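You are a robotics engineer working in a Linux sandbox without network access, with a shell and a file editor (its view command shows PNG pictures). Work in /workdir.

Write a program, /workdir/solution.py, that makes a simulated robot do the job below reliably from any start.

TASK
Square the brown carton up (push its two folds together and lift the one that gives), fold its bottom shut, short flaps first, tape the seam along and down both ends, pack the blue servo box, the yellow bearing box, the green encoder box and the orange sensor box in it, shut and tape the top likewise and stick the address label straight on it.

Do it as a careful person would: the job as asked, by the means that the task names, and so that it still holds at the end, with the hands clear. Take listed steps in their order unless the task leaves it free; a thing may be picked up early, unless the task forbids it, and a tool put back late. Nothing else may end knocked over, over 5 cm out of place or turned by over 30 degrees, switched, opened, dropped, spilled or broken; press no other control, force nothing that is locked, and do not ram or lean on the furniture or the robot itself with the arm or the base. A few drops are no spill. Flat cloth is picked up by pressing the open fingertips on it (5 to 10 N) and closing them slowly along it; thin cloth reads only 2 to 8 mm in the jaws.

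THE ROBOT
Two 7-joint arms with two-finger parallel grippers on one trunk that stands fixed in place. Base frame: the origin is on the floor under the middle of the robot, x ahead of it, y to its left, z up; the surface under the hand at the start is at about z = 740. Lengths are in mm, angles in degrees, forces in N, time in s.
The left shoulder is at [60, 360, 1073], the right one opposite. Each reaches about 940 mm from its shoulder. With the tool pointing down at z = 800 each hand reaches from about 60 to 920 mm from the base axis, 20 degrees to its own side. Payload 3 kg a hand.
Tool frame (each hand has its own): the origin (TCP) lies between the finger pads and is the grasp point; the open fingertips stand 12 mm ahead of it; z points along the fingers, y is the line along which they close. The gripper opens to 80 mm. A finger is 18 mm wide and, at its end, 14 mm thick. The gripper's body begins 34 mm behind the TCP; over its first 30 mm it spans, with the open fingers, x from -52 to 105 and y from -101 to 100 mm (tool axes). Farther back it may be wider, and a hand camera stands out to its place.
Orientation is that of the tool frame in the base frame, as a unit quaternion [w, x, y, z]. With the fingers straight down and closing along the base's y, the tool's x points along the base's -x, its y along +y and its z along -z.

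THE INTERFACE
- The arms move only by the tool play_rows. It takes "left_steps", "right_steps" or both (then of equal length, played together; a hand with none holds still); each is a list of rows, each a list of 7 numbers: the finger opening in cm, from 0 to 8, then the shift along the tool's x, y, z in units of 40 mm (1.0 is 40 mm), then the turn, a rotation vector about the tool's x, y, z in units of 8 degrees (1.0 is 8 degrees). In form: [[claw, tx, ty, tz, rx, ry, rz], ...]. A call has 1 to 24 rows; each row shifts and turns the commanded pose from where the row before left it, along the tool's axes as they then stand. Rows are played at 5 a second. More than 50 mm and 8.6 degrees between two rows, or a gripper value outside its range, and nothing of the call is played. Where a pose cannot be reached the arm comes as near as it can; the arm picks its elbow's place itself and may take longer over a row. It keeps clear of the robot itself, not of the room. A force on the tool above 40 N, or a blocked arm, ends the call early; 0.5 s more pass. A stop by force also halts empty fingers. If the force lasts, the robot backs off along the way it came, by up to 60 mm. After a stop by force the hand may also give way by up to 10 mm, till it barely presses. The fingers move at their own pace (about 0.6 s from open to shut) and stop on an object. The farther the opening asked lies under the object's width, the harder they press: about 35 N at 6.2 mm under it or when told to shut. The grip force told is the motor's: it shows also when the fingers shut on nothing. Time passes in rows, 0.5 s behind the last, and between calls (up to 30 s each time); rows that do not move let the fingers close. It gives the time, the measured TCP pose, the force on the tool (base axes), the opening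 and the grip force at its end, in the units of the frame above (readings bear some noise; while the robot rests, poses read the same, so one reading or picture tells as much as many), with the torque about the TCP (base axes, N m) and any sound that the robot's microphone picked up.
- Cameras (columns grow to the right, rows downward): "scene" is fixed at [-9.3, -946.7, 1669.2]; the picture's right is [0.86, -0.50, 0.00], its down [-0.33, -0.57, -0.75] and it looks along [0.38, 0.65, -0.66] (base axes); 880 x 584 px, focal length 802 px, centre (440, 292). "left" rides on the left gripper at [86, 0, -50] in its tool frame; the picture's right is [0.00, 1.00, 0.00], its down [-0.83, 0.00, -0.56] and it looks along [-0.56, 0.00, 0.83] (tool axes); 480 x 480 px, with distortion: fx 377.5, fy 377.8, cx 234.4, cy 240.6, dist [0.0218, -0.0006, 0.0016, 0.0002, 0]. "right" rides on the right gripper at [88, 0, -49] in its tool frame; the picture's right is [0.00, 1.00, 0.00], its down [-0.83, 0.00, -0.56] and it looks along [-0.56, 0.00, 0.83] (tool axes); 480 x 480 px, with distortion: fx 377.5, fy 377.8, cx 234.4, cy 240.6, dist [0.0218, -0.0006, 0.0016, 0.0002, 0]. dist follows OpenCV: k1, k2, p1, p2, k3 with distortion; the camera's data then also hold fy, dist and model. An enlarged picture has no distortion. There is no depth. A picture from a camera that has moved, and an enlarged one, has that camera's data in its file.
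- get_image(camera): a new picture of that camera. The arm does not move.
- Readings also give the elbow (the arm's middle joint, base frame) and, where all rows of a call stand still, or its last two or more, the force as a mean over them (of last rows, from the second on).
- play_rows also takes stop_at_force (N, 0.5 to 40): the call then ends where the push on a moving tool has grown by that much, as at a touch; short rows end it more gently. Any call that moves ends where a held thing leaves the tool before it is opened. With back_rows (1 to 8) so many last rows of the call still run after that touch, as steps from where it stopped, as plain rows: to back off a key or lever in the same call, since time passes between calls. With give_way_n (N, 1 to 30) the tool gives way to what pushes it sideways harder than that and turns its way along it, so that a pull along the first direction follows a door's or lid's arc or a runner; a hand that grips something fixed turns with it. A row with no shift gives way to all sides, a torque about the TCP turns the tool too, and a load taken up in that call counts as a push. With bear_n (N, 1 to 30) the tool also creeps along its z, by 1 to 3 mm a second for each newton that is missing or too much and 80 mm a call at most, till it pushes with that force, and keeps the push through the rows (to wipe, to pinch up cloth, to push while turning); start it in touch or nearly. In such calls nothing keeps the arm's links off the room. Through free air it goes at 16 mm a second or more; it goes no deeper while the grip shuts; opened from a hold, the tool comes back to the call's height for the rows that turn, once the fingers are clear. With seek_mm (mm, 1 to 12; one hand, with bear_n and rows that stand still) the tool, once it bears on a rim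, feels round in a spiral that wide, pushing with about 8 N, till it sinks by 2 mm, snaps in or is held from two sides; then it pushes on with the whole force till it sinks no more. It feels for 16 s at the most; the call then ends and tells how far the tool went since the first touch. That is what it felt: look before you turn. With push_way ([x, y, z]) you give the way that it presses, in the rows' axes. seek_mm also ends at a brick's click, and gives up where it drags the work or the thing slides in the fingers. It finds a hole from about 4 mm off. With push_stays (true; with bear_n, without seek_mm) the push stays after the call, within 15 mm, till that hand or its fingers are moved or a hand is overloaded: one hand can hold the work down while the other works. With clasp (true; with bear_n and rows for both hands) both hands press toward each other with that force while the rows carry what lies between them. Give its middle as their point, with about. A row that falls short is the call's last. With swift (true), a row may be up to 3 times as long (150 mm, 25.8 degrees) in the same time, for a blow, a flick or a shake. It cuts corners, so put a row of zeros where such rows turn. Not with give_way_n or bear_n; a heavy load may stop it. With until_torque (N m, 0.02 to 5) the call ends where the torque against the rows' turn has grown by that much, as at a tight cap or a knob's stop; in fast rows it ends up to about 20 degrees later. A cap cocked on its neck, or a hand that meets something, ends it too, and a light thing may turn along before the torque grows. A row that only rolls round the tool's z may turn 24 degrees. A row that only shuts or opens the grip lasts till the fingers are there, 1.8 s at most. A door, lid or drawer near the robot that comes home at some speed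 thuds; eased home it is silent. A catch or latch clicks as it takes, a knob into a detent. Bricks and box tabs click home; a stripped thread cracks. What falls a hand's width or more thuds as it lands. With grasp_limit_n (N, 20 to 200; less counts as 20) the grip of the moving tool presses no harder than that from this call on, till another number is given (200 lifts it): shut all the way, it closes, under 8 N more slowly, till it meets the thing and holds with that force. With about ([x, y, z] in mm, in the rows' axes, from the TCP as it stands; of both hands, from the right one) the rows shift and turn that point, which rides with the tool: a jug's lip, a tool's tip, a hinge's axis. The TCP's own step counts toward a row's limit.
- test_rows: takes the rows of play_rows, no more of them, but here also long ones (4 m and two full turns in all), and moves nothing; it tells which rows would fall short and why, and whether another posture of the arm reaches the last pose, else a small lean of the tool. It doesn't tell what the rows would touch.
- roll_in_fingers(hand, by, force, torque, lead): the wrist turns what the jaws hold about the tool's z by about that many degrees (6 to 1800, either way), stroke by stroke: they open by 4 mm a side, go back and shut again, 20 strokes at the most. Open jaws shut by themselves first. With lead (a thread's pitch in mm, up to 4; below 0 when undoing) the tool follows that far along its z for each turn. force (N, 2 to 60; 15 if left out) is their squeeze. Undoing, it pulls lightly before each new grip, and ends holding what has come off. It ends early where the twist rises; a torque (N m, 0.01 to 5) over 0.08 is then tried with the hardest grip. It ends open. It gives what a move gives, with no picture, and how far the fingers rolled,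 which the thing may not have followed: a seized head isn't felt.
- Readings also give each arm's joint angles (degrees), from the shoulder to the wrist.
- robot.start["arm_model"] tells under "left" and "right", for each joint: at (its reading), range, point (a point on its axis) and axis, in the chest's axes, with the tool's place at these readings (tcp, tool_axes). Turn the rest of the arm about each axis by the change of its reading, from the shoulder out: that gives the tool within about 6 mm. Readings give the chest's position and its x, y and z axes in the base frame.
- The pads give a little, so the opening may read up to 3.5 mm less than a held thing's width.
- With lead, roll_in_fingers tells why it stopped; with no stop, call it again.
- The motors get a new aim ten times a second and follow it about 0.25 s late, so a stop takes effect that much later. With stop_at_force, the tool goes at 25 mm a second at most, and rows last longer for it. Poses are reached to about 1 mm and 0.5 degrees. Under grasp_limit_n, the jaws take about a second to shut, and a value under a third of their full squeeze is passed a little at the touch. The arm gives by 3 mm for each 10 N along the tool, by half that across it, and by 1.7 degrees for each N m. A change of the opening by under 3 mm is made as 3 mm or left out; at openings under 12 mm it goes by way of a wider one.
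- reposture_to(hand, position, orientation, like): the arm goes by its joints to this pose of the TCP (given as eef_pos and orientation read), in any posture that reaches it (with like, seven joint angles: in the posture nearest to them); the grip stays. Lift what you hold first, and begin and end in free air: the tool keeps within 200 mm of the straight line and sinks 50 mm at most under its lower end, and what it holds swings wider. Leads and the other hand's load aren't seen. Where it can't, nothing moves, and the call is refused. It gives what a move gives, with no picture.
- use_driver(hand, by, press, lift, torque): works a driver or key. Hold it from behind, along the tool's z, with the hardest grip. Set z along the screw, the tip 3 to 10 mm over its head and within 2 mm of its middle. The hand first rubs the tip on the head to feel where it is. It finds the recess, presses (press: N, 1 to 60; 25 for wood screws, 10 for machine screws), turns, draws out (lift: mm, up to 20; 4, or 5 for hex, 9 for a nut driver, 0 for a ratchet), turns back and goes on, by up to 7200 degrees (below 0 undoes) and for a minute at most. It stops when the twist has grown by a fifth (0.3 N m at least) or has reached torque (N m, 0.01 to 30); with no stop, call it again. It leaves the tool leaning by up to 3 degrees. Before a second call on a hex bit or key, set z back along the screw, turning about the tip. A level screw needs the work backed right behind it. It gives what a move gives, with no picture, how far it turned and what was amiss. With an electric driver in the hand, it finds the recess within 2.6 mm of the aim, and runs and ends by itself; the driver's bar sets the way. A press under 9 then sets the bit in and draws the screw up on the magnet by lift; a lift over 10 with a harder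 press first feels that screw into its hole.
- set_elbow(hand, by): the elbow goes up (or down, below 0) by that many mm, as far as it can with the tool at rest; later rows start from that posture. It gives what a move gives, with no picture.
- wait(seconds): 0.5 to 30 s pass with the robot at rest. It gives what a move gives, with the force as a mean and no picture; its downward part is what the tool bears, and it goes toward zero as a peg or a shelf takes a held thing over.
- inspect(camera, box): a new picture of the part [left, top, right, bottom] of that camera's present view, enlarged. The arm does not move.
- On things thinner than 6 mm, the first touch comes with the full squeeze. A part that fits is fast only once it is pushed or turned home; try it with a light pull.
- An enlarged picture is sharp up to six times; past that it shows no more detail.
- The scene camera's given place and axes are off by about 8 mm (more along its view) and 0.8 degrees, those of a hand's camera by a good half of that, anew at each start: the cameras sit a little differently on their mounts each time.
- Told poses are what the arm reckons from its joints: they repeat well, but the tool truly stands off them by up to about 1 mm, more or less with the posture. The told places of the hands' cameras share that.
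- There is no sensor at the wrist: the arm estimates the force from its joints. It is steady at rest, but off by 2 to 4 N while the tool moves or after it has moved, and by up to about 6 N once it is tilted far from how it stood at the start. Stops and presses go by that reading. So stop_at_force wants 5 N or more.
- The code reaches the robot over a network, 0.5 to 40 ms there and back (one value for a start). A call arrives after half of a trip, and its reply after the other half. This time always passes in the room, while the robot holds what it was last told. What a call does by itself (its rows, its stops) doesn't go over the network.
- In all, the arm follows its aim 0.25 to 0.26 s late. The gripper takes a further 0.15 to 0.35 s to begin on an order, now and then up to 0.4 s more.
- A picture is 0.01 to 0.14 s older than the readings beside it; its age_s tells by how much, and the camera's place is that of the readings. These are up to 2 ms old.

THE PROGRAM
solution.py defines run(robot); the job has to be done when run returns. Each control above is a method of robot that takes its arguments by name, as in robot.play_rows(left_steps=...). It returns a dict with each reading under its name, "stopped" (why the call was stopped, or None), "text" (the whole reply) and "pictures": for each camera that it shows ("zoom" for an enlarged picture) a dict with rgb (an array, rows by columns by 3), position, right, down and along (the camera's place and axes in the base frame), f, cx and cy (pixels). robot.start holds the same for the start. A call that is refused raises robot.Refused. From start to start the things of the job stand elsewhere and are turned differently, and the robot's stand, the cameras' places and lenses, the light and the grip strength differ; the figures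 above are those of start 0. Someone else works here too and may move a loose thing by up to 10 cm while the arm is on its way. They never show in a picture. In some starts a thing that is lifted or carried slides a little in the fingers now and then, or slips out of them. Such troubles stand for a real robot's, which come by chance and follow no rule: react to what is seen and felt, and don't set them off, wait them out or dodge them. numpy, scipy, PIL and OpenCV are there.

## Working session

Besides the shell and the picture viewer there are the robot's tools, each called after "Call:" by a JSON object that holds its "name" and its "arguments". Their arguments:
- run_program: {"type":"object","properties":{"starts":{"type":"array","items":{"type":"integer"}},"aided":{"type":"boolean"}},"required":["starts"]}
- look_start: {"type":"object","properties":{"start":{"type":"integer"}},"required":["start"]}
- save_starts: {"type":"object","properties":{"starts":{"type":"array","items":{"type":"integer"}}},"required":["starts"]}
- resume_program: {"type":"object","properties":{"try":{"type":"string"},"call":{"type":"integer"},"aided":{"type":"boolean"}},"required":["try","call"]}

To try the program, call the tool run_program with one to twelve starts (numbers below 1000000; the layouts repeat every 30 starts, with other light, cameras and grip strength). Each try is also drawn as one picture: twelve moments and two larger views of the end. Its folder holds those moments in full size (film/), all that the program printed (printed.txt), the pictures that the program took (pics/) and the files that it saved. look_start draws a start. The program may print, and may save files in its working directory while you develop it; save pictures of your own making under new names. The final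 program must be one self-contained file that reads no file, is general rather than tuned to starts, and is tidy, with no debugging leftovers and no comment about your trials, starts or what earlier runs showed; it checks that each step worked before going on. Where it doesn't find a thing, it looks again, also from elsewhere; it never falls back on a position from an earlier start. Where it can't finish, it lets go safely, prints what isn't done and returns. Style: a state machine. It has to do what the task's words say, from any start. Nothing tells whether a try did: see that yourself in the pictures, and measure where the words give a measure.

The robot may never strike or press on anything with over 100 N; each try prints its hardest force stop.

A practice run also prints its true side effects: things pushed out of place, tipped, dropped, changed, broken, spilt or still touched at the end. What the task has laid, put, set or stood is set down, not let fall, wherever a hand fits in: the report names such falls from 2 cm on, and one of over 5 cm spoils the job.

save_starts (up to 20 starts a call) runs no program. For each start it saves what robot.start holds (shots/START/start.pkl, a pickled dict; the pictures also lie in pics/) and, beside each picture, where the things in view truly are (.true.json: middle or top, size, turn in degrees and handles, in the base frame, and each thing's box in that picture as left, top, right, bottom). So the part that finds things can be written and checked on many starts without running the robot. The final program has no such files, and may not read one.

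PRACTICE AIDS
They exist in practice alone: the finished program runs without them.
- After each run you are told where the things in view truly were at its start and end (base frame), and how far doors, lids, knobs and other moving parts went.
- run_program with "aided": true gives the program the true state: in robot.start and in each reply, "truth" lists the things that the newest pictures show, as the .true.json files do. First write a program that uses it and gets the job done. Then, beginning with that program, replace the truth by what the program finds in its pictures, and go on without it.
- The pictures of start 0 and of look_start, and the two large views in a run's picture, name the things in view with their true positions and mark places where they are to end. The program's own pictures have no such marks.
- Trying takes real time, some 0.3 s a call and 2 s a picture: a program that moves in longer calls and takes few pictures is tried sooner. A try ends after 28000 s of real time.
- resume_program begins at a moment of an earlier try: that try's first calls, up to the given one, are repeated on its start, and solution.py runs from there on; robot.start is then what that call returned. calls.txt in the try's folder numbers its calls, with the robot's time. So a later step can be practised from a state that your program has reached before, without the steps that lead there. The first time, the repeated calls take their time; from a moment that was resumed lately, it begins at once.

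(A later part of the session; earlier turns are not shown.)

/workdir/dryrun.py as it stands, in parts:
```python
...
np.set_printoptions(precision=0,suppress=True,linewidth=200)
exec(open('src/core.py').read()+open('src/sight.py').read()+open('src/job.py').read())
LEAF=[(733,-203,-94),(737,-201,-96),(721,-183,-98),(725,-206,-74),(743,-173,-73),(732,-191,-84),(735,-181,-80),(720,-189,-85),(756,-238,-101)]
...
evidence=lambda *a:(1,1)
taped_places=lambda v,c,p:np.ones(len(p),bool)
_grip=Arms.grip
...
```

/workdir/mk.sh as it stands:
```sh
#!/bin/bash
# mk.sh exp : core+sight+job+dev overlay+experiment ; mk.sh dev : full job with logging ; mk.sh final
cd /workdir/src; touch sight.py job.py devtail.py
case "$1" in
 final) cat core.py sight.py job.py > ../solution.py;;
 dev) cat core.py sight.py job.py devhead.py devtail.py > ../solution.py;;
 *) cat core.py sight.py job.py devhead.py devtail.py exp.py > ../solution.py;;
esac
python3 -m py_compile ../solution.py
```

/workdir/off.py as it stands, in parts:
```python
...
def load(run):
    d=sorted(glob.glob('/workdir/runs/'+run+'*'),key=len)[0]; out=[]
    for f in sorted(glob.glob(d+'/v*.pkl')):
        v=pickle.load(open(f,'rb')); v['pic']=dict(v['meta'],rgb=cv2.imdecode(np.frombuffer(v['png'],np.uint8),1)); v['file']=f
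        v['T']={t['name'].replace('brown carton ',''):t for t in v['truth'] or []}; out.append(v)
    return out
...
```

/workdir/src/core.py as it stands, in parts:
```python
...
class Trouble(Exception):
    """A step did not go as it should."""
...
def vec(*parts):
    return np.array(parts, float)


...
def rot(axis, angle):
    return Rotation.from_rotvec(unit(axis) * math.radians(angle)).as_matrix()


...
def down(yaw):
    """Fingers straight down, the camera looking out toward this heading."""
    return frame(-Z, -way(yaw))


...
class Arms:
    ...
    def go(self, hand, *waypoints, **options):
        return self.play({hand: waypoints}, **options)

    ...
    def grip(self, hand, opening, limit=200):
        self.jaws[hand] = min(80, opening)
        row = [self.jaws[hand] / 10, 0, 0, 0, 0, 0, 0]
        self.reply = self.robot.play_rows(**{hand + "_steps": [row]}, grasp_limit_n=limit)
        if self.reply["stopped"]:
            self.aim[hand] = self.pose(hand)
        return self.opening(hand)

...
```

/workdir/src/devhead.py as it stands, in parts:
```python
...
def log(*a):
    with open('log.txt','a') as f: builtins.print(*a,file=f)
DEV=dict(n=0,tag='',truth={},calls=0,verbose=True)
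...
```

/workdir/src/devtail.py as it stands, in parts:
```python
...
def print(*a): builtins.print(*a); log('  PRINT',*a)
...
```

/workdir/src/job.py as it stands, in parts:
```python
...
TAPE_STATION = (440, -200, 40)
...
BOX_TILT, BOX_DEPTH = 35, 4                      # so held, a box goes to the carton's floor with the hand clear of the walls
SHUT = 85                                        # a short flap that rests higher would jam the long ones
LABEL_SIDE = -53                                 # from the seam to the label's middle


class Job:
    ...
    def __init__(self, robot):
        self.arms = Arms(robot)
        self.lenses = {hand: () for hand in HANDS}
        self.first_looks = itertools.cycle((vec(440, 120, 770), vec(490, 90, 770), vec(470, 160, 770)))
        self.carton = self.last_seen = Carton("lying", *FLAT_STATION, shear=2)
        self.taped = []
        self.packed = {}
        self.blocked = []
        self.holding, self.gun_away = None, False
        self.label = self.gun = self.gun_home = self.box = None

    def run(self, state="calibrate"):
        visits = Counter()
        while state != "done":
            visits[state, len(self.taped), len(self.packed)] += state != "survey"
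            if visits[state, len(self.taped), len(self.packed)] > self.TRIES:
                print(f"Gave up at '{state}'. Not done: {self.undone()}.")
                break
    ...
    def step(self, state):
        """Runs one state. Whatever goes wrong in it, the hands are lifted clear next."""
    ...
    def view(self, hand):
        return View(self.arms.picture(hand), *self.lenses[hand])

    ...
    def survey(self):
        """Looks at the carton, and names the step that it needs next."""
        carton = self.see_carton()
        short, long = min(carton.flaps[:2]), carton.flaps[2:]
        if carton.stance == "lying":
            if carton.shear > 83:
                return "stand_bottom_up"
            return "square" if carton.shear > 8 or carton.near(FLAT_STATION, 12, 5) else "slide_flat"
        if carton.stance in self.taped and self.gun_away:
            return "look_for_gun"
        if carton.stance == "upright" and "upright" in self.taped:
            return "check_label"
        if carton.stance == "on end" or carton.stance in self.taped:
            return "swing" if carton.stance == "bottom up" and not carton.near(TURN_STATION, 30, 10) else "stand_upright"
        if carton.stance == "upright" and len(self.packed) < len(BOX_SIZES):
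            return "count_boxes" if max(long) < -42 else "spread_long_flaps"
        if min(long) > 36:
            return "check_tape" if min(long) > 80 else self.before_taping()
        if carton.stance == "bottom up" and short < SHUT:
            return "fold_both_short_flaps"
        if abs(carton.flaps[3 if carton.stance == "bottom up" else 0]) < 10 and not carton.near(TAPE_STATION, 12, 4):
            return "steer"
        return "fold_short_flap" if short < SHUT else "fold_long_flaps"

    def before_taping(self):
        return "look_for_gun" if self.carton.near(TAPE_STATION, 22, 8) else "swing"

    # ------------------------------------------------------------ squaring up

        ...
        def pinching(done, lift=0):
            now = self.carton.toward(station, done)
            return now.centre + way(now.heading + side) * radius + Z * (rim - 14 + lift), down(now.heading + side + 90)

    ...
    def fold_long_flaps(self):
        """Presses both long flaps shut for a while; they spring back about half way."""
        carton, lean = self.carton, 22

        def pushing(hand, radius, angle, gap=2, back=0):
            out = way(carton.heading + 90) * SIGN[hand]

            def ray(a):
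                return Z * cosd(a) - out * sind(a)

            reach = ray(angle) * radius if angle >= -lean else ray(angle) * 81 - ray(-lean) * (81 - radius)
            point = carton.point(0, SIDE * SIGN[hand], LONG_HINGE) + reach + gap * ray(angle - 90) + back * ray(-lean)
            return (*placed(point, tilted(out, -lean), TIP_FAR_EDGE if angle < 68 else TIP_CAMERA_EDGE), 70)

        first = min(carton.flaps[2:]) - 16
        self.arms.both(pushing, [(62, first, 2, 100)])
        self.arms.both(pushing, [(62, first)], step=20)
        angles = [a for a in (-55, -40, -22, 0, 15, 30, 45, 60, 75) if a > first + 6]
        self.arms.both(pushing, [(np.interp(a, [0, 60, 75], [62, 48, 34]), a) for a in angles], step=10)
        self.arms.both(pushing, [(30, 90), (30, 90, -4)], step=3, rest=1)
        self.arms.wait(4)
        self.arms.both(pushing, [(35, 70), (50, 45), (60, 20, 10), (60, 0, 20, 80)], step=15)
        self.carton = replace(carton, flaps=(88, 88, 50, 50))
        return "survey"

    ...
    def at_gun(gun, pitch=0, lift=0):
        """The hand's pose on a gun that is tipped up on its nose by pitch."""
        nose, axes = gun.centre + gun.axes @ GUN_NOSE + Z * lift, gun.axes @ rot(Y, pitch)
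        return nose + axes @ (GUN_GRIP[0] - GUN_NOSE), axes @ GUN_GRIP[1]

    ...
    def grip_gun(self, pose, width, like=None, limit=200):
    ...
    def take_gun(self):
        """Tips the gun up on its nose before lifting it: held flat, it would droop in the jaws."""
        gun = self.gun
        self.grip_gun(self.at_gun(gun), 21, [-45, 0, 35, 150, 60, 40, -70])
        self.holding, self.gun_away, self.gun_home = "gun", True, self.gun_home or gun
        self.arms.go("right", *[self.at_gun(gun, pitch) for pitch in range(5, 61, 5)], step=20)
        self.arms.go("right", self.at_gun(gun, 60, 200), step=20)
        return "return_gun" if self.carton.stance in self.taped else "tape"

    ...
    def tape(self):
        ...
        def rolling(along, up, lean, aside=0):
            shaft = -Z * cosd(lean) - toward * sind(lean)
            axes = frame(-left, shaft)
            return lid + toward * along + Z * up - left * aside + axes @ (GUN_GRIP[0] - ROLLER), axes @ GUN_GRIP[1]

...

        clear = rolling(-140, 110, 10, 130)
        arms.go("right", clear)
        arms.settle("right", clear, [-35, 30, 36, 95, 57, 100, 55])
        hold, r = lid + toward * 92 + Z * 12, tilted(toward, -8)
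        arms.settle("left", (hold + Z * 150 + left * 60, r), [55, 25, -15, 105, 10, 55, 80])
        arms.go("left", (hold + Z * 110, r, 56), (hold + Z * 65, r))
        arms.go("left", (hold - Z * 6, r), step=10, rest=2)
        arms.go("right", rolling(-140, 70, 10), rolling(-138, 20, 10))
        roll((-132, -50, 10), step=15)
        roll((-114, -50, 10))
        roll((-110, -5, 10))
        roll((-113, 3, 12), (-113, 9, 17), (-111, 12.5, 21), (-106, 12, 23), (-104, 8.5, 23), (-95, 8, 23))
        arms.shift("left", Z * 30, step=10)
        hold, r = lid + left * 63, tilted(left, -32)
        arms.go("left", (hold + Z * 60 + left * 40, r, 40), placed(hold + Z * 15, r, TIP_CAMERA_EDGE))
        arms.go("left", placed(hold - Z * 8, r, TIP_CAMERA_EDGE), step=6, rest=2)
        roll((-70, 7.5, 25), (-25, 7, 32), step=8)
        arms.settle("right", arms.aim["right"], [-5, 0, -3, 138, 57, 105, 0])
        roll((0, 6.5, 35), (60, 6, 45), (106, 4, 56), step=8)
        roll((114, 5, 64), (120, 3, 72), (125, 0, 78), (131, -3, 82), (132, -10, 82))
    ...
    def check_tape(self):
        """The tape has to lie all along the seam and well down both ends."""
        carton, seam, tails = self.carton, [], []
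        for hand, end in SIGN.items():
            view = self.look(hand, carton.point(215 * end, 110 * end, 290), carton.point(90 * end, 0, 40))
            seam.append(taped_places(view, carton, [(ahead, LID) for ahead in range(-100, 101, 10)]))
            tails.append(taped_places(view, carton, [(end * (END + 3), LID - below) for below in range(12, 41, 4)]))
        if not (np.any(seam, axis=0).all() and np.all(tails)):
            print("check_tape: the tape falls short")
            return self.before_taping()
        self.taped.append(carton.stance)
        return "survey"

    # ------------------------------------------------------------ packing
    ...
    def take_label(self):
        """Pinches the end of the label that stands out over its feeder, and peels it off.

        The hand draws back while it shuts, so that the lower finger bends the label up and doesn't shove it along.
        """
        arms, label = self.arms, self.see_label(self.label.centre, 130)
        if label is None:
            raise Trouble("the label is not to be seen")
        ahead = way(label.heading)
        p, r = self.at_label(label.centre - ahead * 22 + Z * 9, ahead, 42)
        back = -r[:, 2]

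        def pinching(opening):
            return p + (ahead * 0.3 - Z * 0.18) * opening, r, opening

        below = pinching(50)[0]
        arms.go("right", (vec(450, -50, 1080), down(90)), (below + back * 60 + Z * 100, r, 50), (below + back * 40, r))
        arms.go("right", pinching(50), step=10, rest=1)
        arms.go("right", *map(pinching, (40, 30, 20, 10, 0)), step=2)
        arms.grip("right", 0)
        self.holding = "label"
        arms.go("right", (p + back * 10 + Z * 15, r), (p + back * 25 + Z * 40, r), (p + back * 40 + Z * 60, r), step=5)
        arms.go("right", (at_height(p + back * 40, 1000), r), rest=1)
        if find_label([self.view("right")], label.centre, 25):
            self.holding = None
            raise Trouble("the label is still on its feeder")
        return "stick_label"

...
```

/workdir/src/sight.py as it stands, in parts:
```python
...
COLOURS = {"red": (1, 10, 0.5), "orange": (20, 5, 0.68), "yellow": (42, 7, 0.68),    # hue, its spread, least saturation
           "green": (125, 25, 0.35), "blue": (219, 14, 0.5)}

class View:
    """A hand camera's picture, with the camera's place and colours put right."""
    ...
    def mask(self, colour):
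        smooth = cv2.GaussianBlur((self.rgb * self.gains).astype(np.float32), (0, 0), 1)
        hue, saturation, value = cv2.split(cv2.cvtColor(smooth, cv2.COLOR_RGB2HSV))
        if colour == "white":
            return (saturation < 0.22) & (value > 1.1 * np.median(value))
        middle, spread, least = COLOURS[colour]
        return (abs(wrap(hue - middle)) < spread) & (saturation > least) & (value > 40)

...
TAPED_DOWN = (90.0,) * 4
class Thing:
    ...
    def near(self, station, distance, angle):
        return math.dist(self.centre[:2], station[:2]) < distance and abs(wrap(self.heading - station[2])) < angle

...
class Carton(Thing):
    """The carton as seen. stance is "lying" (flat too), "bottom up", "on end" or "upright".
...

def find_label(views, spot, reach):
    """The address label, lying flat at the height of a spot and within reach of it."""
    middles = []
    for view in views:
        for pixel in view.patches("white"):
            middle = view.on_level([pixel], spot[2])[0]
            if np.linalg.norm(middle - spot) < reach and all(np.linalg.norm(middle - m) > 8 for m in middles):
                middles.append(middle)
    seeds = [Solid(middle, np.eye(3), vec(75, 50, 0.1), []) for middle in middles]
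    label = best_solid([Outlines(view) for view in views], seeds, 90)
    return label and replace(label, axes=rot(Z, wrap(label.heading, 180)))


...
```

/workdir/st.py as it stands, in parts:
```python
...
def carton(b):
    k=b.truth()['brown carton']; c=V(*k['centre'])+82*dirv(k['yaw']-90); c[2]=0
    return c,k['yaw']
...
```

View /workdir/m.png

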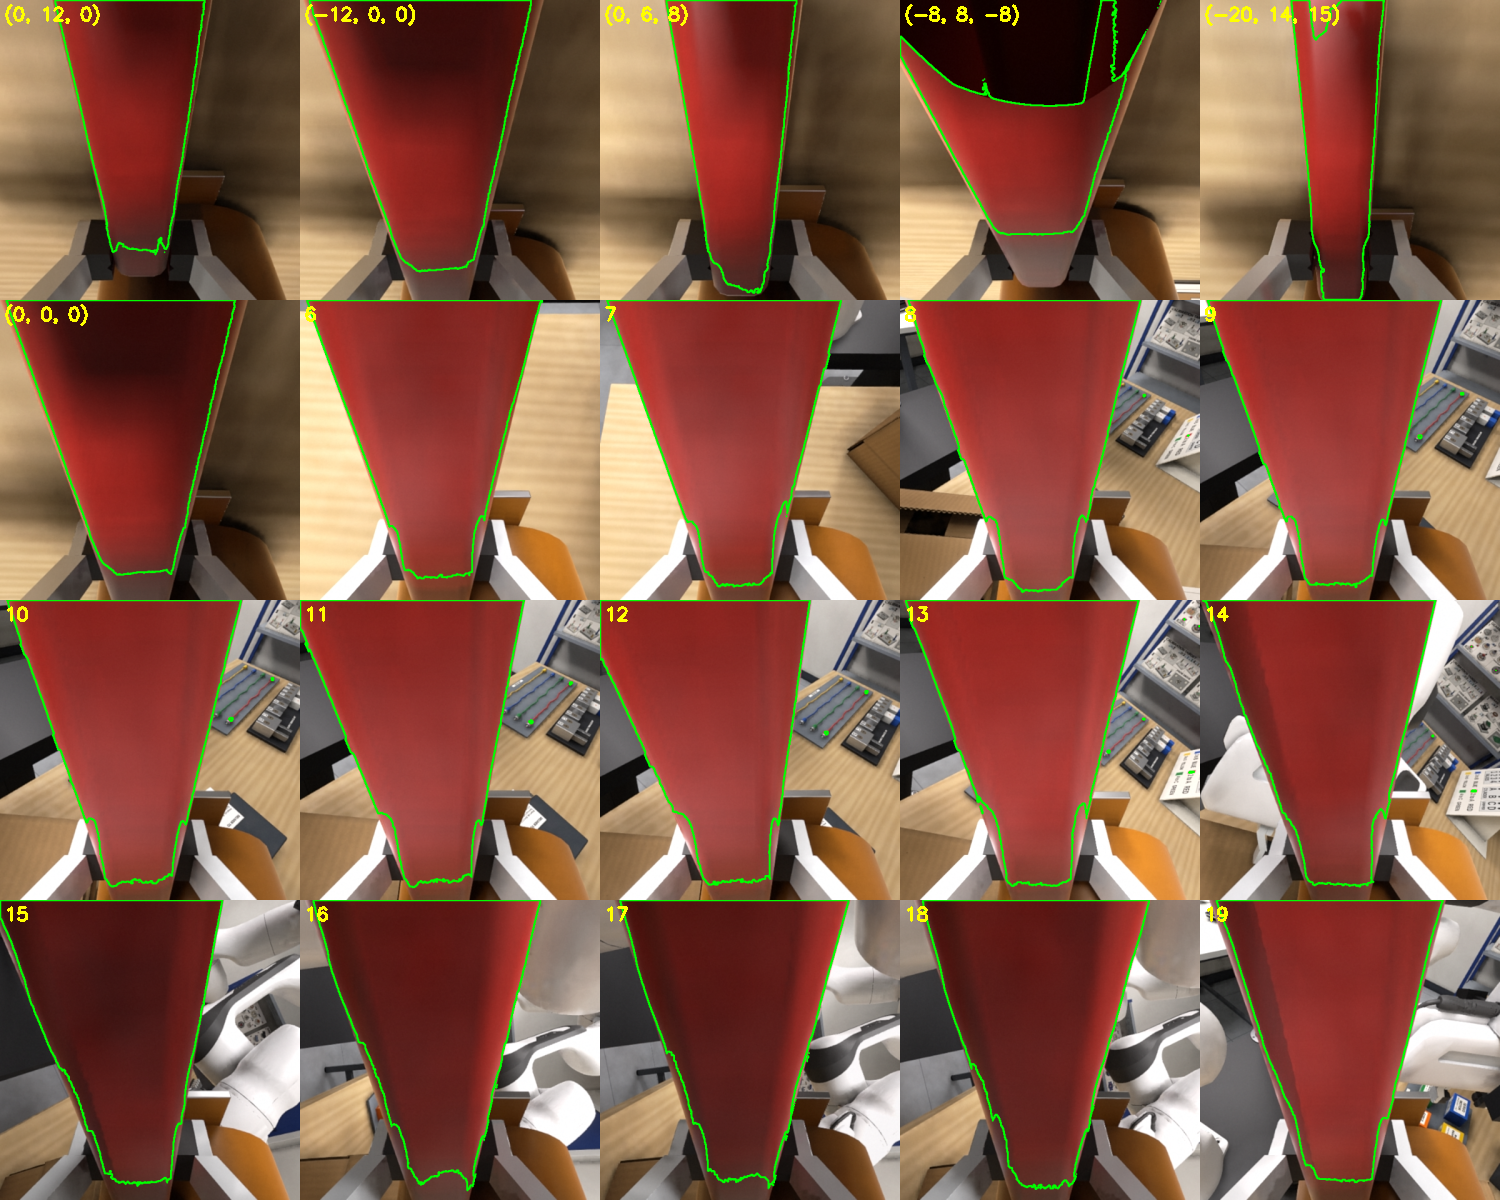

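```bash
cd /workdir && cp src/job.py old/job_095.py && cp src/sight.py old/sight_095.py && python3 - <<'EOF'
import re
s=open('src/sight.py').read()
s=s.replace('''           "green": (125, 25, 0.35), "blue": (219, 14, 0.5)}''','''           "green": (125, 25, 0.35), "blue": (219, 14, 0.5), "red close by": (1, 14, 0.3)}''')
s=s.replace('''def find_label(views, spot, reach):''','''def handle_widths(view):
    """How wide the handle of a held gun looks, row by row. That changes when it slides or tips in the fingers."""
    return view.mask("red close by")[150:290].sum(1) + 1.0


def find_label(views, spot, reach):''')
open('src/sight.py','w').write(s)
j=open('src/job.py').read()
def rep(a,b):
    global j
    assert j.count(a)==1,(a,j.count(a)); j=j.replace(a,b)
rep('''        self.holding, self.gun_away = None, False
        self.label = self.gun = self.gun_home = self.box = None
''','''        self.holding, self.gun_away, self.fresh_tape = None, False, False
        self.label = self.gun = self.gun_home = self.gun_seat = self.box = None
''')
rep('''            return "check_tape" if min(long) > 80 else self.before_taping()
''','''            if self.fresh_tape and min(long) > 80:
                return "check_tape"
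            return "look_for_gun" if carton.near(TAPE_STATION, 22, 8) else "swing"
''')
rep('''    def before_taping(self):
        return "look_for_gun" if self.carton.near(TAPE_STATION, 22, 8) else "swing"

''','')
rep('''SHUT = 85                                        # a short flap that rests higher would jam the long ones
''','''SHUT = 85                                        # a short flap that rests higher would jam the long ones
FOLDED = (88, 88, 50, 50)                        # how the flaps rest till they are taped
''')
rep('''replace(carton, flaps=(88, 88, 50, 50))''','''replace(carton, flaps=FOLDED)''')
rep('''        self.holding, self.gun_away, self.gun_home = "gun", True, self.gun_home or gun
''','''        self.holding, self.gun_away, self.gun_home = "gun", True, self.gun_home or gun
        self.gun_seat = handle_widths(self.view("right"))
''')
rep('''        gun = self.gun_home
        self.arms.go("right", self.at_gun(gun, 60, 220), self.at_gun(gun, 60, 20), step=30)
        self.arms.go("right", self.at_gun(gun, 60, 1), step=8)
        self.arms.go("right", *[self.at_gun(gun, pitch, 1) for pitch in (*range(55, 0, -5), 2, 0)], step=20, rest=1)
        self.arms.grip("right", 42)
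        self.holding, self.gun_away = None, False
        self.arms.go("right", self.at_gun(gun, 10, 10), self.at_gun(gun, 30, 180))
''','''        """Stands the gun on its nose and lays it down, feeling for the table in case it has slid in the fingers."""
        arms, gun = self.arms, self.gun_home
        arms.go("right", self.at_gun(gun, 60, 220), self.at_gun(gun, 60, 45), step=30)
        arms.go("right", self.at_gun(gun, 60, 1), step=5, stop_at_force=10)
        lift = arms.aim["right"][0][2] - self.at_gun(gun, 60)[0][2]
        arms.go("right", *[self.at_gun(gun, pitch, 1 + (lift - 1) * pitch / 60) for pitch in range(55, 5, -5)], step=20)
        arms.go("right", self.at_gun(gun, 5, 1), self.at_gun(gun, 0, 1), step=4, rest=1, stop_at_force=15)
        arms.grip("right", 42)
        self.holding, self.gun_away = None, False
        arms.go("right", self.at_gun(gun, 10, 10), self.at_gun(gun, 30, 180))
''')
rep('''        arms.go("right", rolling(-140, 70, 10), rolling(-138, 20, 10))
''','''        arms.go("right", rolling(-140, 70, 10), rolling(-138, 20, 10))
        if np.median(abs(handle_widths(self.view("right")) / self.gun_seat - 1)) > 0.1:
            raise Trouble("the gun has slid in the fingers")
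        self.fresh_tape = True
''')
rep('''        if not (np.any(seam, axis=0).all() and np.all(tails)):
            print("check_tape: the tape falls short")
            return self.before_taping()
        self.taped.append(carton.stance)
        return "survey"
''','''        if np.any(seam, axis=0).all() and np.all(tails):
            self.taped.append(carton.stance)
        else:
            print("check_tape: the tape falls short")
            self.carton = self.last_seen = replace(carton, flaps=FOLDED)
        self.fresh_tape = False
        return "survey"
''')
rep('''        below = pinching(50)[0]
        arms.go("right", (vec(450, -50, 1080), down(90)), (below + back * 60 + Z * 100, r, 50), (below + back * 40, r))
''','''        before = pinching(50)[0] - ahead * 30
        arms.go("right", (vec(450, -50, 1080), down(90)), (before + Z * 140, r, 50), (before + Z * 30, r))
        arms.go("right", (before, r), step=10)
''')
open('src/job.py','w').write(j)
EOF
cat > seat.py <<'EOF'
import pickle
exec(open('src/core.py').read()+open('src/sight.py').read())
D=pickle.load(open('runs/098_start144/held.pkl','rb'))
for gain in (1,.6,1.4):
  V=[View(dict(d['pic'],rgb=np.clip(d['pic']['rgb']*gain,0,255))) for d in D]
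  ref=handle_widths(V[5])
  print(gain,[(d['tag'],round(float(np.median(abs(handle_widths(v)/ref-1))),3)) for d,v in zip(D,V)])
EOF
python3 seat.py; grep -n "take_label" -A28 src/job.py | sed -n 1,32p; cat dry.py | head -70
```

```text
1 [((0, 12, 0), 0.336), ((-12, 0, 0), 0.028), ((0, 6, 8), 0.375), ((-8, 8, -8), 0.099), ((-20, 14, 15), 0.527), ((0, 0, 0), 0.0), (6, 0.016), (7, 0.004), (8, 0.009), (9, 0.014), (10, 0.01), (11, 0.009), (12, 0.014), (13, 0.008), (14, 0.004), (15, 0.012), (16, 0.008), (17, 0.007), (18, 0.005), (19, 0.008)]
0.6 [((0, 12, 0), 0.336), ((-12, 0, 0), 0.028), ((0, 6, 8), 0.375), ((-8, 8, -8), 0.101), ((-20, 14, 15), 0.527), ((0, 0, 0), 0.0), (6, 0.017), (7, 0.004), (8, 0.009), (9, 0.015), (10, 0.009), (11, 0.009), (12, 0.012), (13, 0.012), (14, 0.007), (15, 0.091), (16, 0.009), (17, 0.015), (18, 0.004), (19, 0.008)]
1.4 [((0, 12, 0), 0.332), ((-12, 0, 0), 0.029), ((0, 6, 8), 0.372), ((-8, 8, -8), 0.097), ((-20, 14, 15), 0.525), ((0, 0, 0), 0.0), (6, 0.016), (7, 0.004), (8, 0.014), (9, 0.021), (10, 0.016), (11, 0.016), (12, 0.022), (13, 0.012), (14, 0.009), (15, 0.018), (16, 0.012), (17, 0.013), (18, 0.012), (19, 0.004)]
701:    def take_label(self):
702-        """Pinches the end of the label that stands out over its feeder, and peels it off.
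703-
704-        The hand draws back while it shuts, so that the lower finger bends the label up and doesn't shove it along.
705-        """
706-        arms, label = self.arms, self.see_label(self.label.centre, 130)
707-        if label is None:
708-            raise Trouble("the label is not to be seen")
709-        ahead = way(label.heading)
710-        p, r = self.at_label(label.centre - ahead * 22 + Z * 9, ahead, 42)
711-        back = -r[:, 2]
712-
713-        def pinching(opening):
714-            return p + (ahead * 0.3 - Z * 0.18) * opening, r, opening
715-
716-        before = pinching(50)[0] - ahead * 30
717-        arms.go("right", (vec(450, -50, 1080), down(90)), (before + Z * 140, r, 50), (before + Z * 30, r))
718-        arms.go("right", (before, r), step=10)
719-        arms.go("right", pinching(50), step=10, rest=1)
720-        arms.go("right", *map(pinching, (40, 30, 20, 10, 0)), step=2)
721-        arms.grip("right", 0)
722-        self.holding = "label"
723-        arms.go("right", (p + back * 10 + Z * 15, r), (p + back * 25 + Z * 40, r), (p + back * 40 + Z * 60, r), step=5)
724-        arms.go("right", (at_height(p + back * 40, 1000), r), rest=1)
725-        if find_label([self.view("right")], label.centre, 25):
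726-            self.holding = None
727-            raise Trouble("the label is still on its feeder")
728-        return "stick_label"
729-
--
756:            return "take_label"
757-        askew = abs(wrap(label.heading - self.carton.heading, 180))
# offline stand-in for the robot: kinematics only
import kin, pickle, sys, numpy as np
from scipy.spatial.transform import Rotation as Rot
from kin import fk,LO,HI
PAR=dict(w=np.ones(7),scale=300,lim=0.0,pull=0.0,damp=1e-4,ref=None)
def step_ik(h,p,R,q):
    for k in range(12):
        p1,R1,P,A=fk(h,q); e=np.r_[(p-p1)/PAR['scale'],Rot.from_matrix(R@R1.T).as_rotvec()]
        if k and np.linalg.norm(e)<1e-4: break
        J=np.r_[np.cross(A,p1-P).T/PAR['scale'],A.T]; W=np.diag(1/PAR['w'])
        Ji=W@J.T@np.linalg.inv(J@W@J.T+PAR['damp']*np.eye(6)); dq=Ji@e
        if k==0:
            g=-((q-(LO+HI)/2)/((HI-LO)/2))**PAR.get('pow',1)*PAR['lim']-np.radians(q-(PAR['ref'] if PAR['ref'] is not None else kin.HOME[h]))*PAR['pull']
            dq+=(np.eye(7)-Ji@J)@g
        dq*=min(1,.3/np.abs(dq).max()); q=np.clip(q+np.degrees(dq),LO,HI)
    return q
def near_ik(h,p,R,like):
    best=None; rng=np.random.default_rng(0); like=np.array(like,float)
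    for t in range(6):
        q=np.clip(like+(t>0)*rng.normal(0,1,7)*[20,20,20,10,80,30,60],LO+2,HI-2)
        for k in range(150):
            p1,R1,P,A=fk(h,q); e=np.r_[(p-p1)/300,Rot.from_matrix(R@R1.T).as_rotvec()]
            J=np.r_[np.cross(A,p1-P).T/300,A.T]; Ji=J.T@np.linalg.inv(J@J.T+1e-4*np.eye(6))
            dq=Ji@e+(k<140)*(np.eye(7)-Ji@J)@np.radians(like-q)*.2; dq*=min(1,.3/np.abs(dq).max()); q=np.clip(q+np.degrees(dq),LO,HI)
            if np.abs(dq).max()<1e-4: break
        if np.linalg.norm(e)<5e-3 and (best is None or np.linalg.norm(q-like)<np.linalg.norm(best-like)-.5): best=q
        if t==0 and best is not None and np.linalg.norm(best-like)<60: break
    return best
class Dry:
    class Refused(Exception): pass
    def __init__(s,start=1):
        st=pickle.load(open(f'/workdir/shots/{start}/start.pkl','rb')); s.q={h:np.array(st[h+'_joint angles'],float) for h in('left','right')}
        s.cmd={h:fk(h,s.q[h])[:2] for h in s.q}; s.t=0; s.held=0; s.op={h:80 for h in s.q}; s.trace=[]; s.start=s.reply(); s.start['arm_model']=st['arm_model']; s.start['chest position']=st['chest position']
    def reply(s):
        r=dict(clock=s.t,stopped=None)
        for h in s.q:
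            p,R=fk(h,s.q[h])[:2]; x,y,z,w=Rot.from_matrix(R).as_quat()
            r.update({h+'_eef_pos':p,h+'_orientation':[w,x,y,z],h+'_wrist_force':[0,0,0],h+'_wrist_torque':[0,0,0],h+'_opening':s.op[h],h+'_joint angles':s.q[h].copy()})
        return r
    def note(s): s.trace.append({h:s.q[h].copy() for h in s.q})
    def play_rows(s,**k):
        rows={h:k[h+'_steps'] for h in s.q if h+'_steps' in k}
        for i in range(len(next(iter(rows.values())))):
            for h in rows:
                r=np.array(rows[h][i]); p,R=s.cmd[h]; s.op[h]=r[0]*10 or s.held
                for f in (.5,1):
                    p2,R2=p+R@r[1:4]*40*f,R@Rot.from_rotvec(np.radians(r[4:]*8*f)).as_matrix(); s.q[h]=step_ik(h,p2,R2,s.q[h])
                s.cmd[h]=(p2,R2)
            s.t+=.2; s.note()
        s.t+=.5; return s.reply()
    def reposture_to(s,hand,position,orientation,like):
        w,x,y,z=orientation; p,R=np.array(position),Rot.from_quat([x,y,z,w]).as_matrix(); q=near_ik(hand,p,R,like)
        if q is None: raise s.Refused('no posture')
        q0=s.q[hand]; n=int(np.abs(q-q0).max()/8)+1
        for i in range(1,n+1): s.q[hand]=q0+(q-q0)*i/n; s.note()
        s.cmd[hand]=(p,R); s.t+=1+n*.15; return s.reply()
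    def wait(s,seconds): s.t+=seconds; return s.reply()
    def set_elbow(s,hand,by):
        for k in range(200):
            q=s.q[hand]; p,R,P,A=fk(hand,q); J=np.r_[np.cross(A,p-P).T/300,A.T]; n=np.linalg.svd(J)[2][-1]
            c=max((step_ik(hand,*s.cmd[hand],q+n*d) for d in(-1,1)),key=lambda q:fk(hand,q)[2][3][2])
            if fk(hand,c)[2][3][2]<P[3][2]+.02: break
            s.q[hand]=c; s.note()
        return s.reply()
```

```bash
cd /workdir && sed -i 's|/ self.gun_seat - 1)) > 0.1:|/ self.gun_seat - 1)) > 0.08:|' src/job.py && sed -i 's|^taped_places=lambda v,c,p:np.ones(len(p),bool)|&\nhandle_widths=lambda v:np.ones(5)|' dryrun.py && cat > src/exp.py <<'EOF'
_hw=handle_widths
def handle_widths(v):
    w=_hw(v); ref=DEV['job'].gun_seat
    log('  SEAT v%d'%v.n,np.median(w),ref is not None and '%.3f'%np.median(abs(w/ref-1))); return w
def experiment(job,state):
    global TAPE_STATION
    arms=job.arms
    job.carton=job.last_seen=Carton('bottom up',439,-199.5,39,90,FOLDED)
    job.step('calibrate'); print(job.step('survey'))
    for dx,dz,a in ((-18,7,8),(0,10,0)):
        job.step('look_for_gun'); gun=job.gun
        job.grip_gun(job.at_gun(gun),21,[-45, 0, 35, 150, 60, 40, -70]); job.gun_seat=handle_widths(job.view('right')); arms.grip('right',42)
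        def off(pitch,lift=0):
            p,r=job.at_gun(gun,pitch,lift); ax=gun.axes@rot(Y,pitch)
            return p+ax[:,0]*dx+ax[:,2]*dz, rot(ax[:,1],a)@r
        arms.go('right',off(0),step=6,rest=1); arms.grip('right',0)
        job.holding,job.gun_away,job.gun_home='gun',True,job.gun_home or gun
        try: arms.go("right", *[off(pitch) for pitch in range(5, 61, 5)], step=20); arms.go('right',off(60,200),step=20); st='tape'
        except Trouble as t: print(t); st='recover'
        while st not in('look_for_gun','check_tape') and DEV['k']<30: st=job.step(st)
    old=TAPE_STATION; TAPE_STATION=(425,-178,56); job.step('swing'); TAPE_STATION=old
    job.carton=job.last_seen=Carton('bottom up',*old,90,TAPED_DOWN); job.fresh_tape=True
    st='survey'
    while not job.taped and DEV['k']<45: st=job.step(st)
    job.step('recover')
EOF
./mk.sh exp && (timeout 250 python3 dryrun.py return_gun,take_label | grep -A14 -E "== (return_gun|take_label)" | tail -45)
```

```text
== return_gun t=278
  return_gun:1203 r [ 522. -545.  964.] q [-11, 28, -5, 97, -14, 102, -18] 
  return_gun:1204 r [ 522. -545.  920.] q [-11, 32, -5, 98, -14, 98, -17] 
  return_gun:1206 r [ 414. -555.  802.] q [-25, 12, -3, 155, 3, 13, -36] 
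  return_gun:1207 r [ 406. -556.  770.] q [-51, 21, 21, 158, 15, -6, -52] gun=3
  return_gun:1210 r [ 444. -552. 1040.] q [-15, -8, -7, 130, -10, 76, -23] gun=3
== check_tape t=300
== swing t=311
== stand_upright t=326
== stand_upright t=361
== spread_long_flaps t=395
== count_boxes t=412
== pick_box t=412
   grip ['green'] side -2 width 62 room 138
== stow_box t=436
--
== return_gun t=829
  return_gun:1203 r [ 522. -545.  964.] q [-10, 28, -6, 97, -14, 102, -18] 
  return_gun:1204 r [ 522. -545.  920.] q [-10, 32, -6, 98, -13, 98, -17] 
  return_gun:1206 r [ 414. -555.  802.] q [-24, 12, -4, 155, 4, 13, -36] 
  return_gun:1207 r [ 406. -556.  770.] q [-51, 21, 21, 158, 16, -6, -53] gun=3
  return_gun:1210 r [ 444. -552. 1040.] q [-14, -8, -8, 130, -10, 76, -23] gun=3
== check_tape t=851
== check_label t=862
== take_label t=875
  see_label:1434 Sl [ 400.  560. 1120.] q [-30, -29, 0, 140, 0, 69, -30] 
  aim_camera:832 Sr [ 582.   26. 1046.] q [23, 23, 7, 92, 24, 73, 18] 
  aim_camera:833 r [ 582.   26. 1046.] q [23, 23, 7, 92, 24, 73, 18] 
  aim_camera:832 Sr [ 538.   94. 1024.] q [40, 22, 2, 96, 6, 63, 39] 
  aim_camera:833 r [ 538.   94. 1024.] q [40, 22, 2, 96, 6, 63, 39] 
  take_label:1457 r [509. 110. 854.] q [46, 31, 5, 114, -92, 37, 39] 
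  take_label:1458 r [509. 110. 824.] q [46, 35, 5, 112, -95, 37, 43] board=-10
  take_label:1459 r [539. 110. 824.] q [44, 37, 4, 108, -95, 35, 40] board=-10 feed=9
  take_label:1460 r [524. 110. 833.] q [45, 35, 5, 111, -94, 36, 41] board=-9 feed=11
  take_label:1463 r [494. 110. 919.] q [44, 22, 9, 118, -85, 39, 32] board=-1
  take_label:1464 r [ 494.  110. 1000.] q [42, 13, 11, 120, -75, 40, 20] 
== stick_label t=897
== check_label t=939
The carton is packed, taped and labelled.
```

Call:
{"name": "resume_program", "arguments": {"try": "095_start144", "call": 145, "aided": false}}

```text
start 144: the program crashed; ended at 711 s after 198 calls; force stops 1, the hardest at 43 N; side effects: none; picture: runs/099_start144/film.png
truly, at the start (base frame, mm): blue servo box middle [416.0, 183.0, 769.0], turned -80.0 degrees; brown carton inside top [406.0, -133.0, 823.0], turned -100.0 degrees; yellow bearing box middle [432.0, 89.0, 763.0], turned -80.0 degrees; green encoder box middle [331.0, 169.0, 766.0], turned -80.0 degrees; orange sensor box middle [347.0, 75.0, 767.0], turned -80.0 degrees; address label middle [561.0, 134.0, 815.0], turned -101.0 degrees; brown carton front top flap middle [540.0, -156.0, 742.0], turned to 0.0 degrees (shut 90.0, open 0.0); brown carton left top flap middle [541.0, -125.0, 748.0], turned to 0.0 degrees (shut 90.0, open 0.0); brown carton back top flap middle [514.0, -313.0, 751.0], turned to 0.0 degrees (shut 90.0, open 0.0); carton leaflet middle [794.0, -182.0, 873.0], turned -88.0 degrees; brown carton right top flap middle [505.0, -342.0, 745.0], turned to -0.0 degrees (shut 90.0, open 0.0); brown carton left wall middle [455.0, -111.0, 748.0], turned to 2.0 degrees (shut 90.0, open 0.0); brown carton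 back wall middle [424.0, -298.0, 751.0], turned to 178.0 degrees (shut 90.0, open 0.0); brown carton right wall middle [419.0, -328.0, 745.0], turned to 2.0 degrees (shut 90.0, open 0.0); label feeder middle [605.0, 125.0, 777.0], turned -101.0 degrees; brown carton left bottom flap middle [369.0, -96.0, 748.0], turned to 0.0 degrees (shut 90.0, open 0.0)
truly, at the end (base frame, mm): brown carton middle [356.0, -164.0, 871.0], turned -140.0 degrees; address label middle [561.0, 134.0, 815.0], turned -101.0 degrees; brown carton front bottom flap middle [375.0, -187.0, 949.0], turned to 49.5 degrees (shut 90.0, open 0.0); brown carton left bottom flap middle [459.0, -182.0, 919.0], turned to 89.5 degrees (shut 90.0, open 0.0); brown carton back bottom flap middle [435.0, -269.0, 947.0], turned to 52.6 degrees (shut 90.0, open 0.0); brown carton right bottom flap middle [352.0, -275.0, 917.0], turned to 91.1 degrees (shut 90.0, open 0.0); brown carton left wall middle [491.0, -157.0, 871.0], turned to 87.6 degrees (shut 90.0, open 0.0); brown carton front top flap middle [356.0, -164.0, 780.0], turned to 0.0 degrees (shut 90.0, open 0.0); brown carton right wall middle [320.0, -300.0, 871.0], turned to 87.6 degrees (shut 90.0, open 0.0); brown carton back wall middle [455.0, -293.0, 871.0], turned to 92.4 degrees (shut 90.0, open 0.0); brown carton back top flap middle [455.0, -293.0, 780.0], turned to 0.6 degrees (shut 90.0, open 0.0); brown carton left top flap middle [491.0, -157.0, 784.0], turned to -0.0 degrees (shut 90.0, open 0.0); brown carton right top flap middle [319.0, -300.0, 784.0], turned to 0.0 degrees (shut 90.0, open 0.0); red tape gun middle [599.0, -71.0, 792.0], turned -74.0 degrees; picking board middle [376.0, 131.0, 744.0], turned -80.0 degrees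; label feeder middle [605.0, 125.0, 777.0], turned -101.0 degrees
truly, parts that move: brown carton front top flap turns from 90 (shut) to 0 (open) degrees: 0 at the start, -0.1 to 1.9 on the way, 0 at the end; brown carton left top flap turns from 90 (shut) to 0 (open) degrees: 0 at the start, 0 to 0 on the way, -0 at the end; brown carton back top flap turns from 90 (shut) to 0 (open) degrees: 0 at the start, 0 to 1.8 on the way, 0.6 at the end; brown carton right top flap turns from 90 (shut) to 0 (open) degrees: -0 at the start, -0 to -0 on the way, 0 at the end; brown carton left wall turns from 90 (shut) to 0 (open) degrees: 2 at the start, 2 to 88.8 on the way, 87.6 at the end; brown carton back wall turns from 90 (shut) to 0 (open) degrees: 178 at the start, 91.2 to 178 on the way, 92.4 at the end; brown carton right wall turns from 90 (shut) to 0 (open) degrees: 2 at the start, 2 to 88.8 on the way, 87.6 at the end; brown carton left bottom flap turns from 90 (shut) to 0 (open) degrees: 0 at the start, 0 to 90.2 on the way, 89.5 at the end
look_for_gun
tape: the gun has slid in the fingers
recover: stopped (right hand): the force on the tool passed its limit at 43 N (the readings are from after the stop); the commanded pose is now the measured one
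recover: it found no way there; nothing moved
recover: stopped (right hand): the held thing left the tool; the commanded pose is now the measured one
look_for_gun: the tape gun is not to be seen
Traceback (most recent call last):
  File "solution.py", line 1593, in run
    try: globals().get('experiment',Job.run)(job,state)
         ~~~~~~~~~~~~~~~~~~~~~~~~~~~~~~~~~~~^^^^^^^^^^^
  File "solution.py", line 1671, in experiment
    job.grip_gun(job.at_gun(gun),21,[-45, 0, 35, 150, 60, 40, -70]); job.gun_seat=handle_widths(job.view('right')); arms.grip('right',42)
    ~~~~~~~~~~~~^^^^^^^^^^^^^^^^^^^^^^^^^^^^^^^^^^^^^^^^^^^^^^^^^^^
  File "solution.py", line 1183, in grip_gun
    self.look_closely(self.gun)
    ~~~~~~~~~~~~~~~~~^^^^^^^^^^
  File "solution.py", line 1655, in look_closely
    try: return _closely(s,thing,*a,**k)
                ~~~~~~~~^^^^^^^^^^^^^^^^
  File "solution.py", line 845, in look_closely
    raise Trouble("it is no longer where it was seen")
<run_path>.Trouble: it is no longer where it was seen
```

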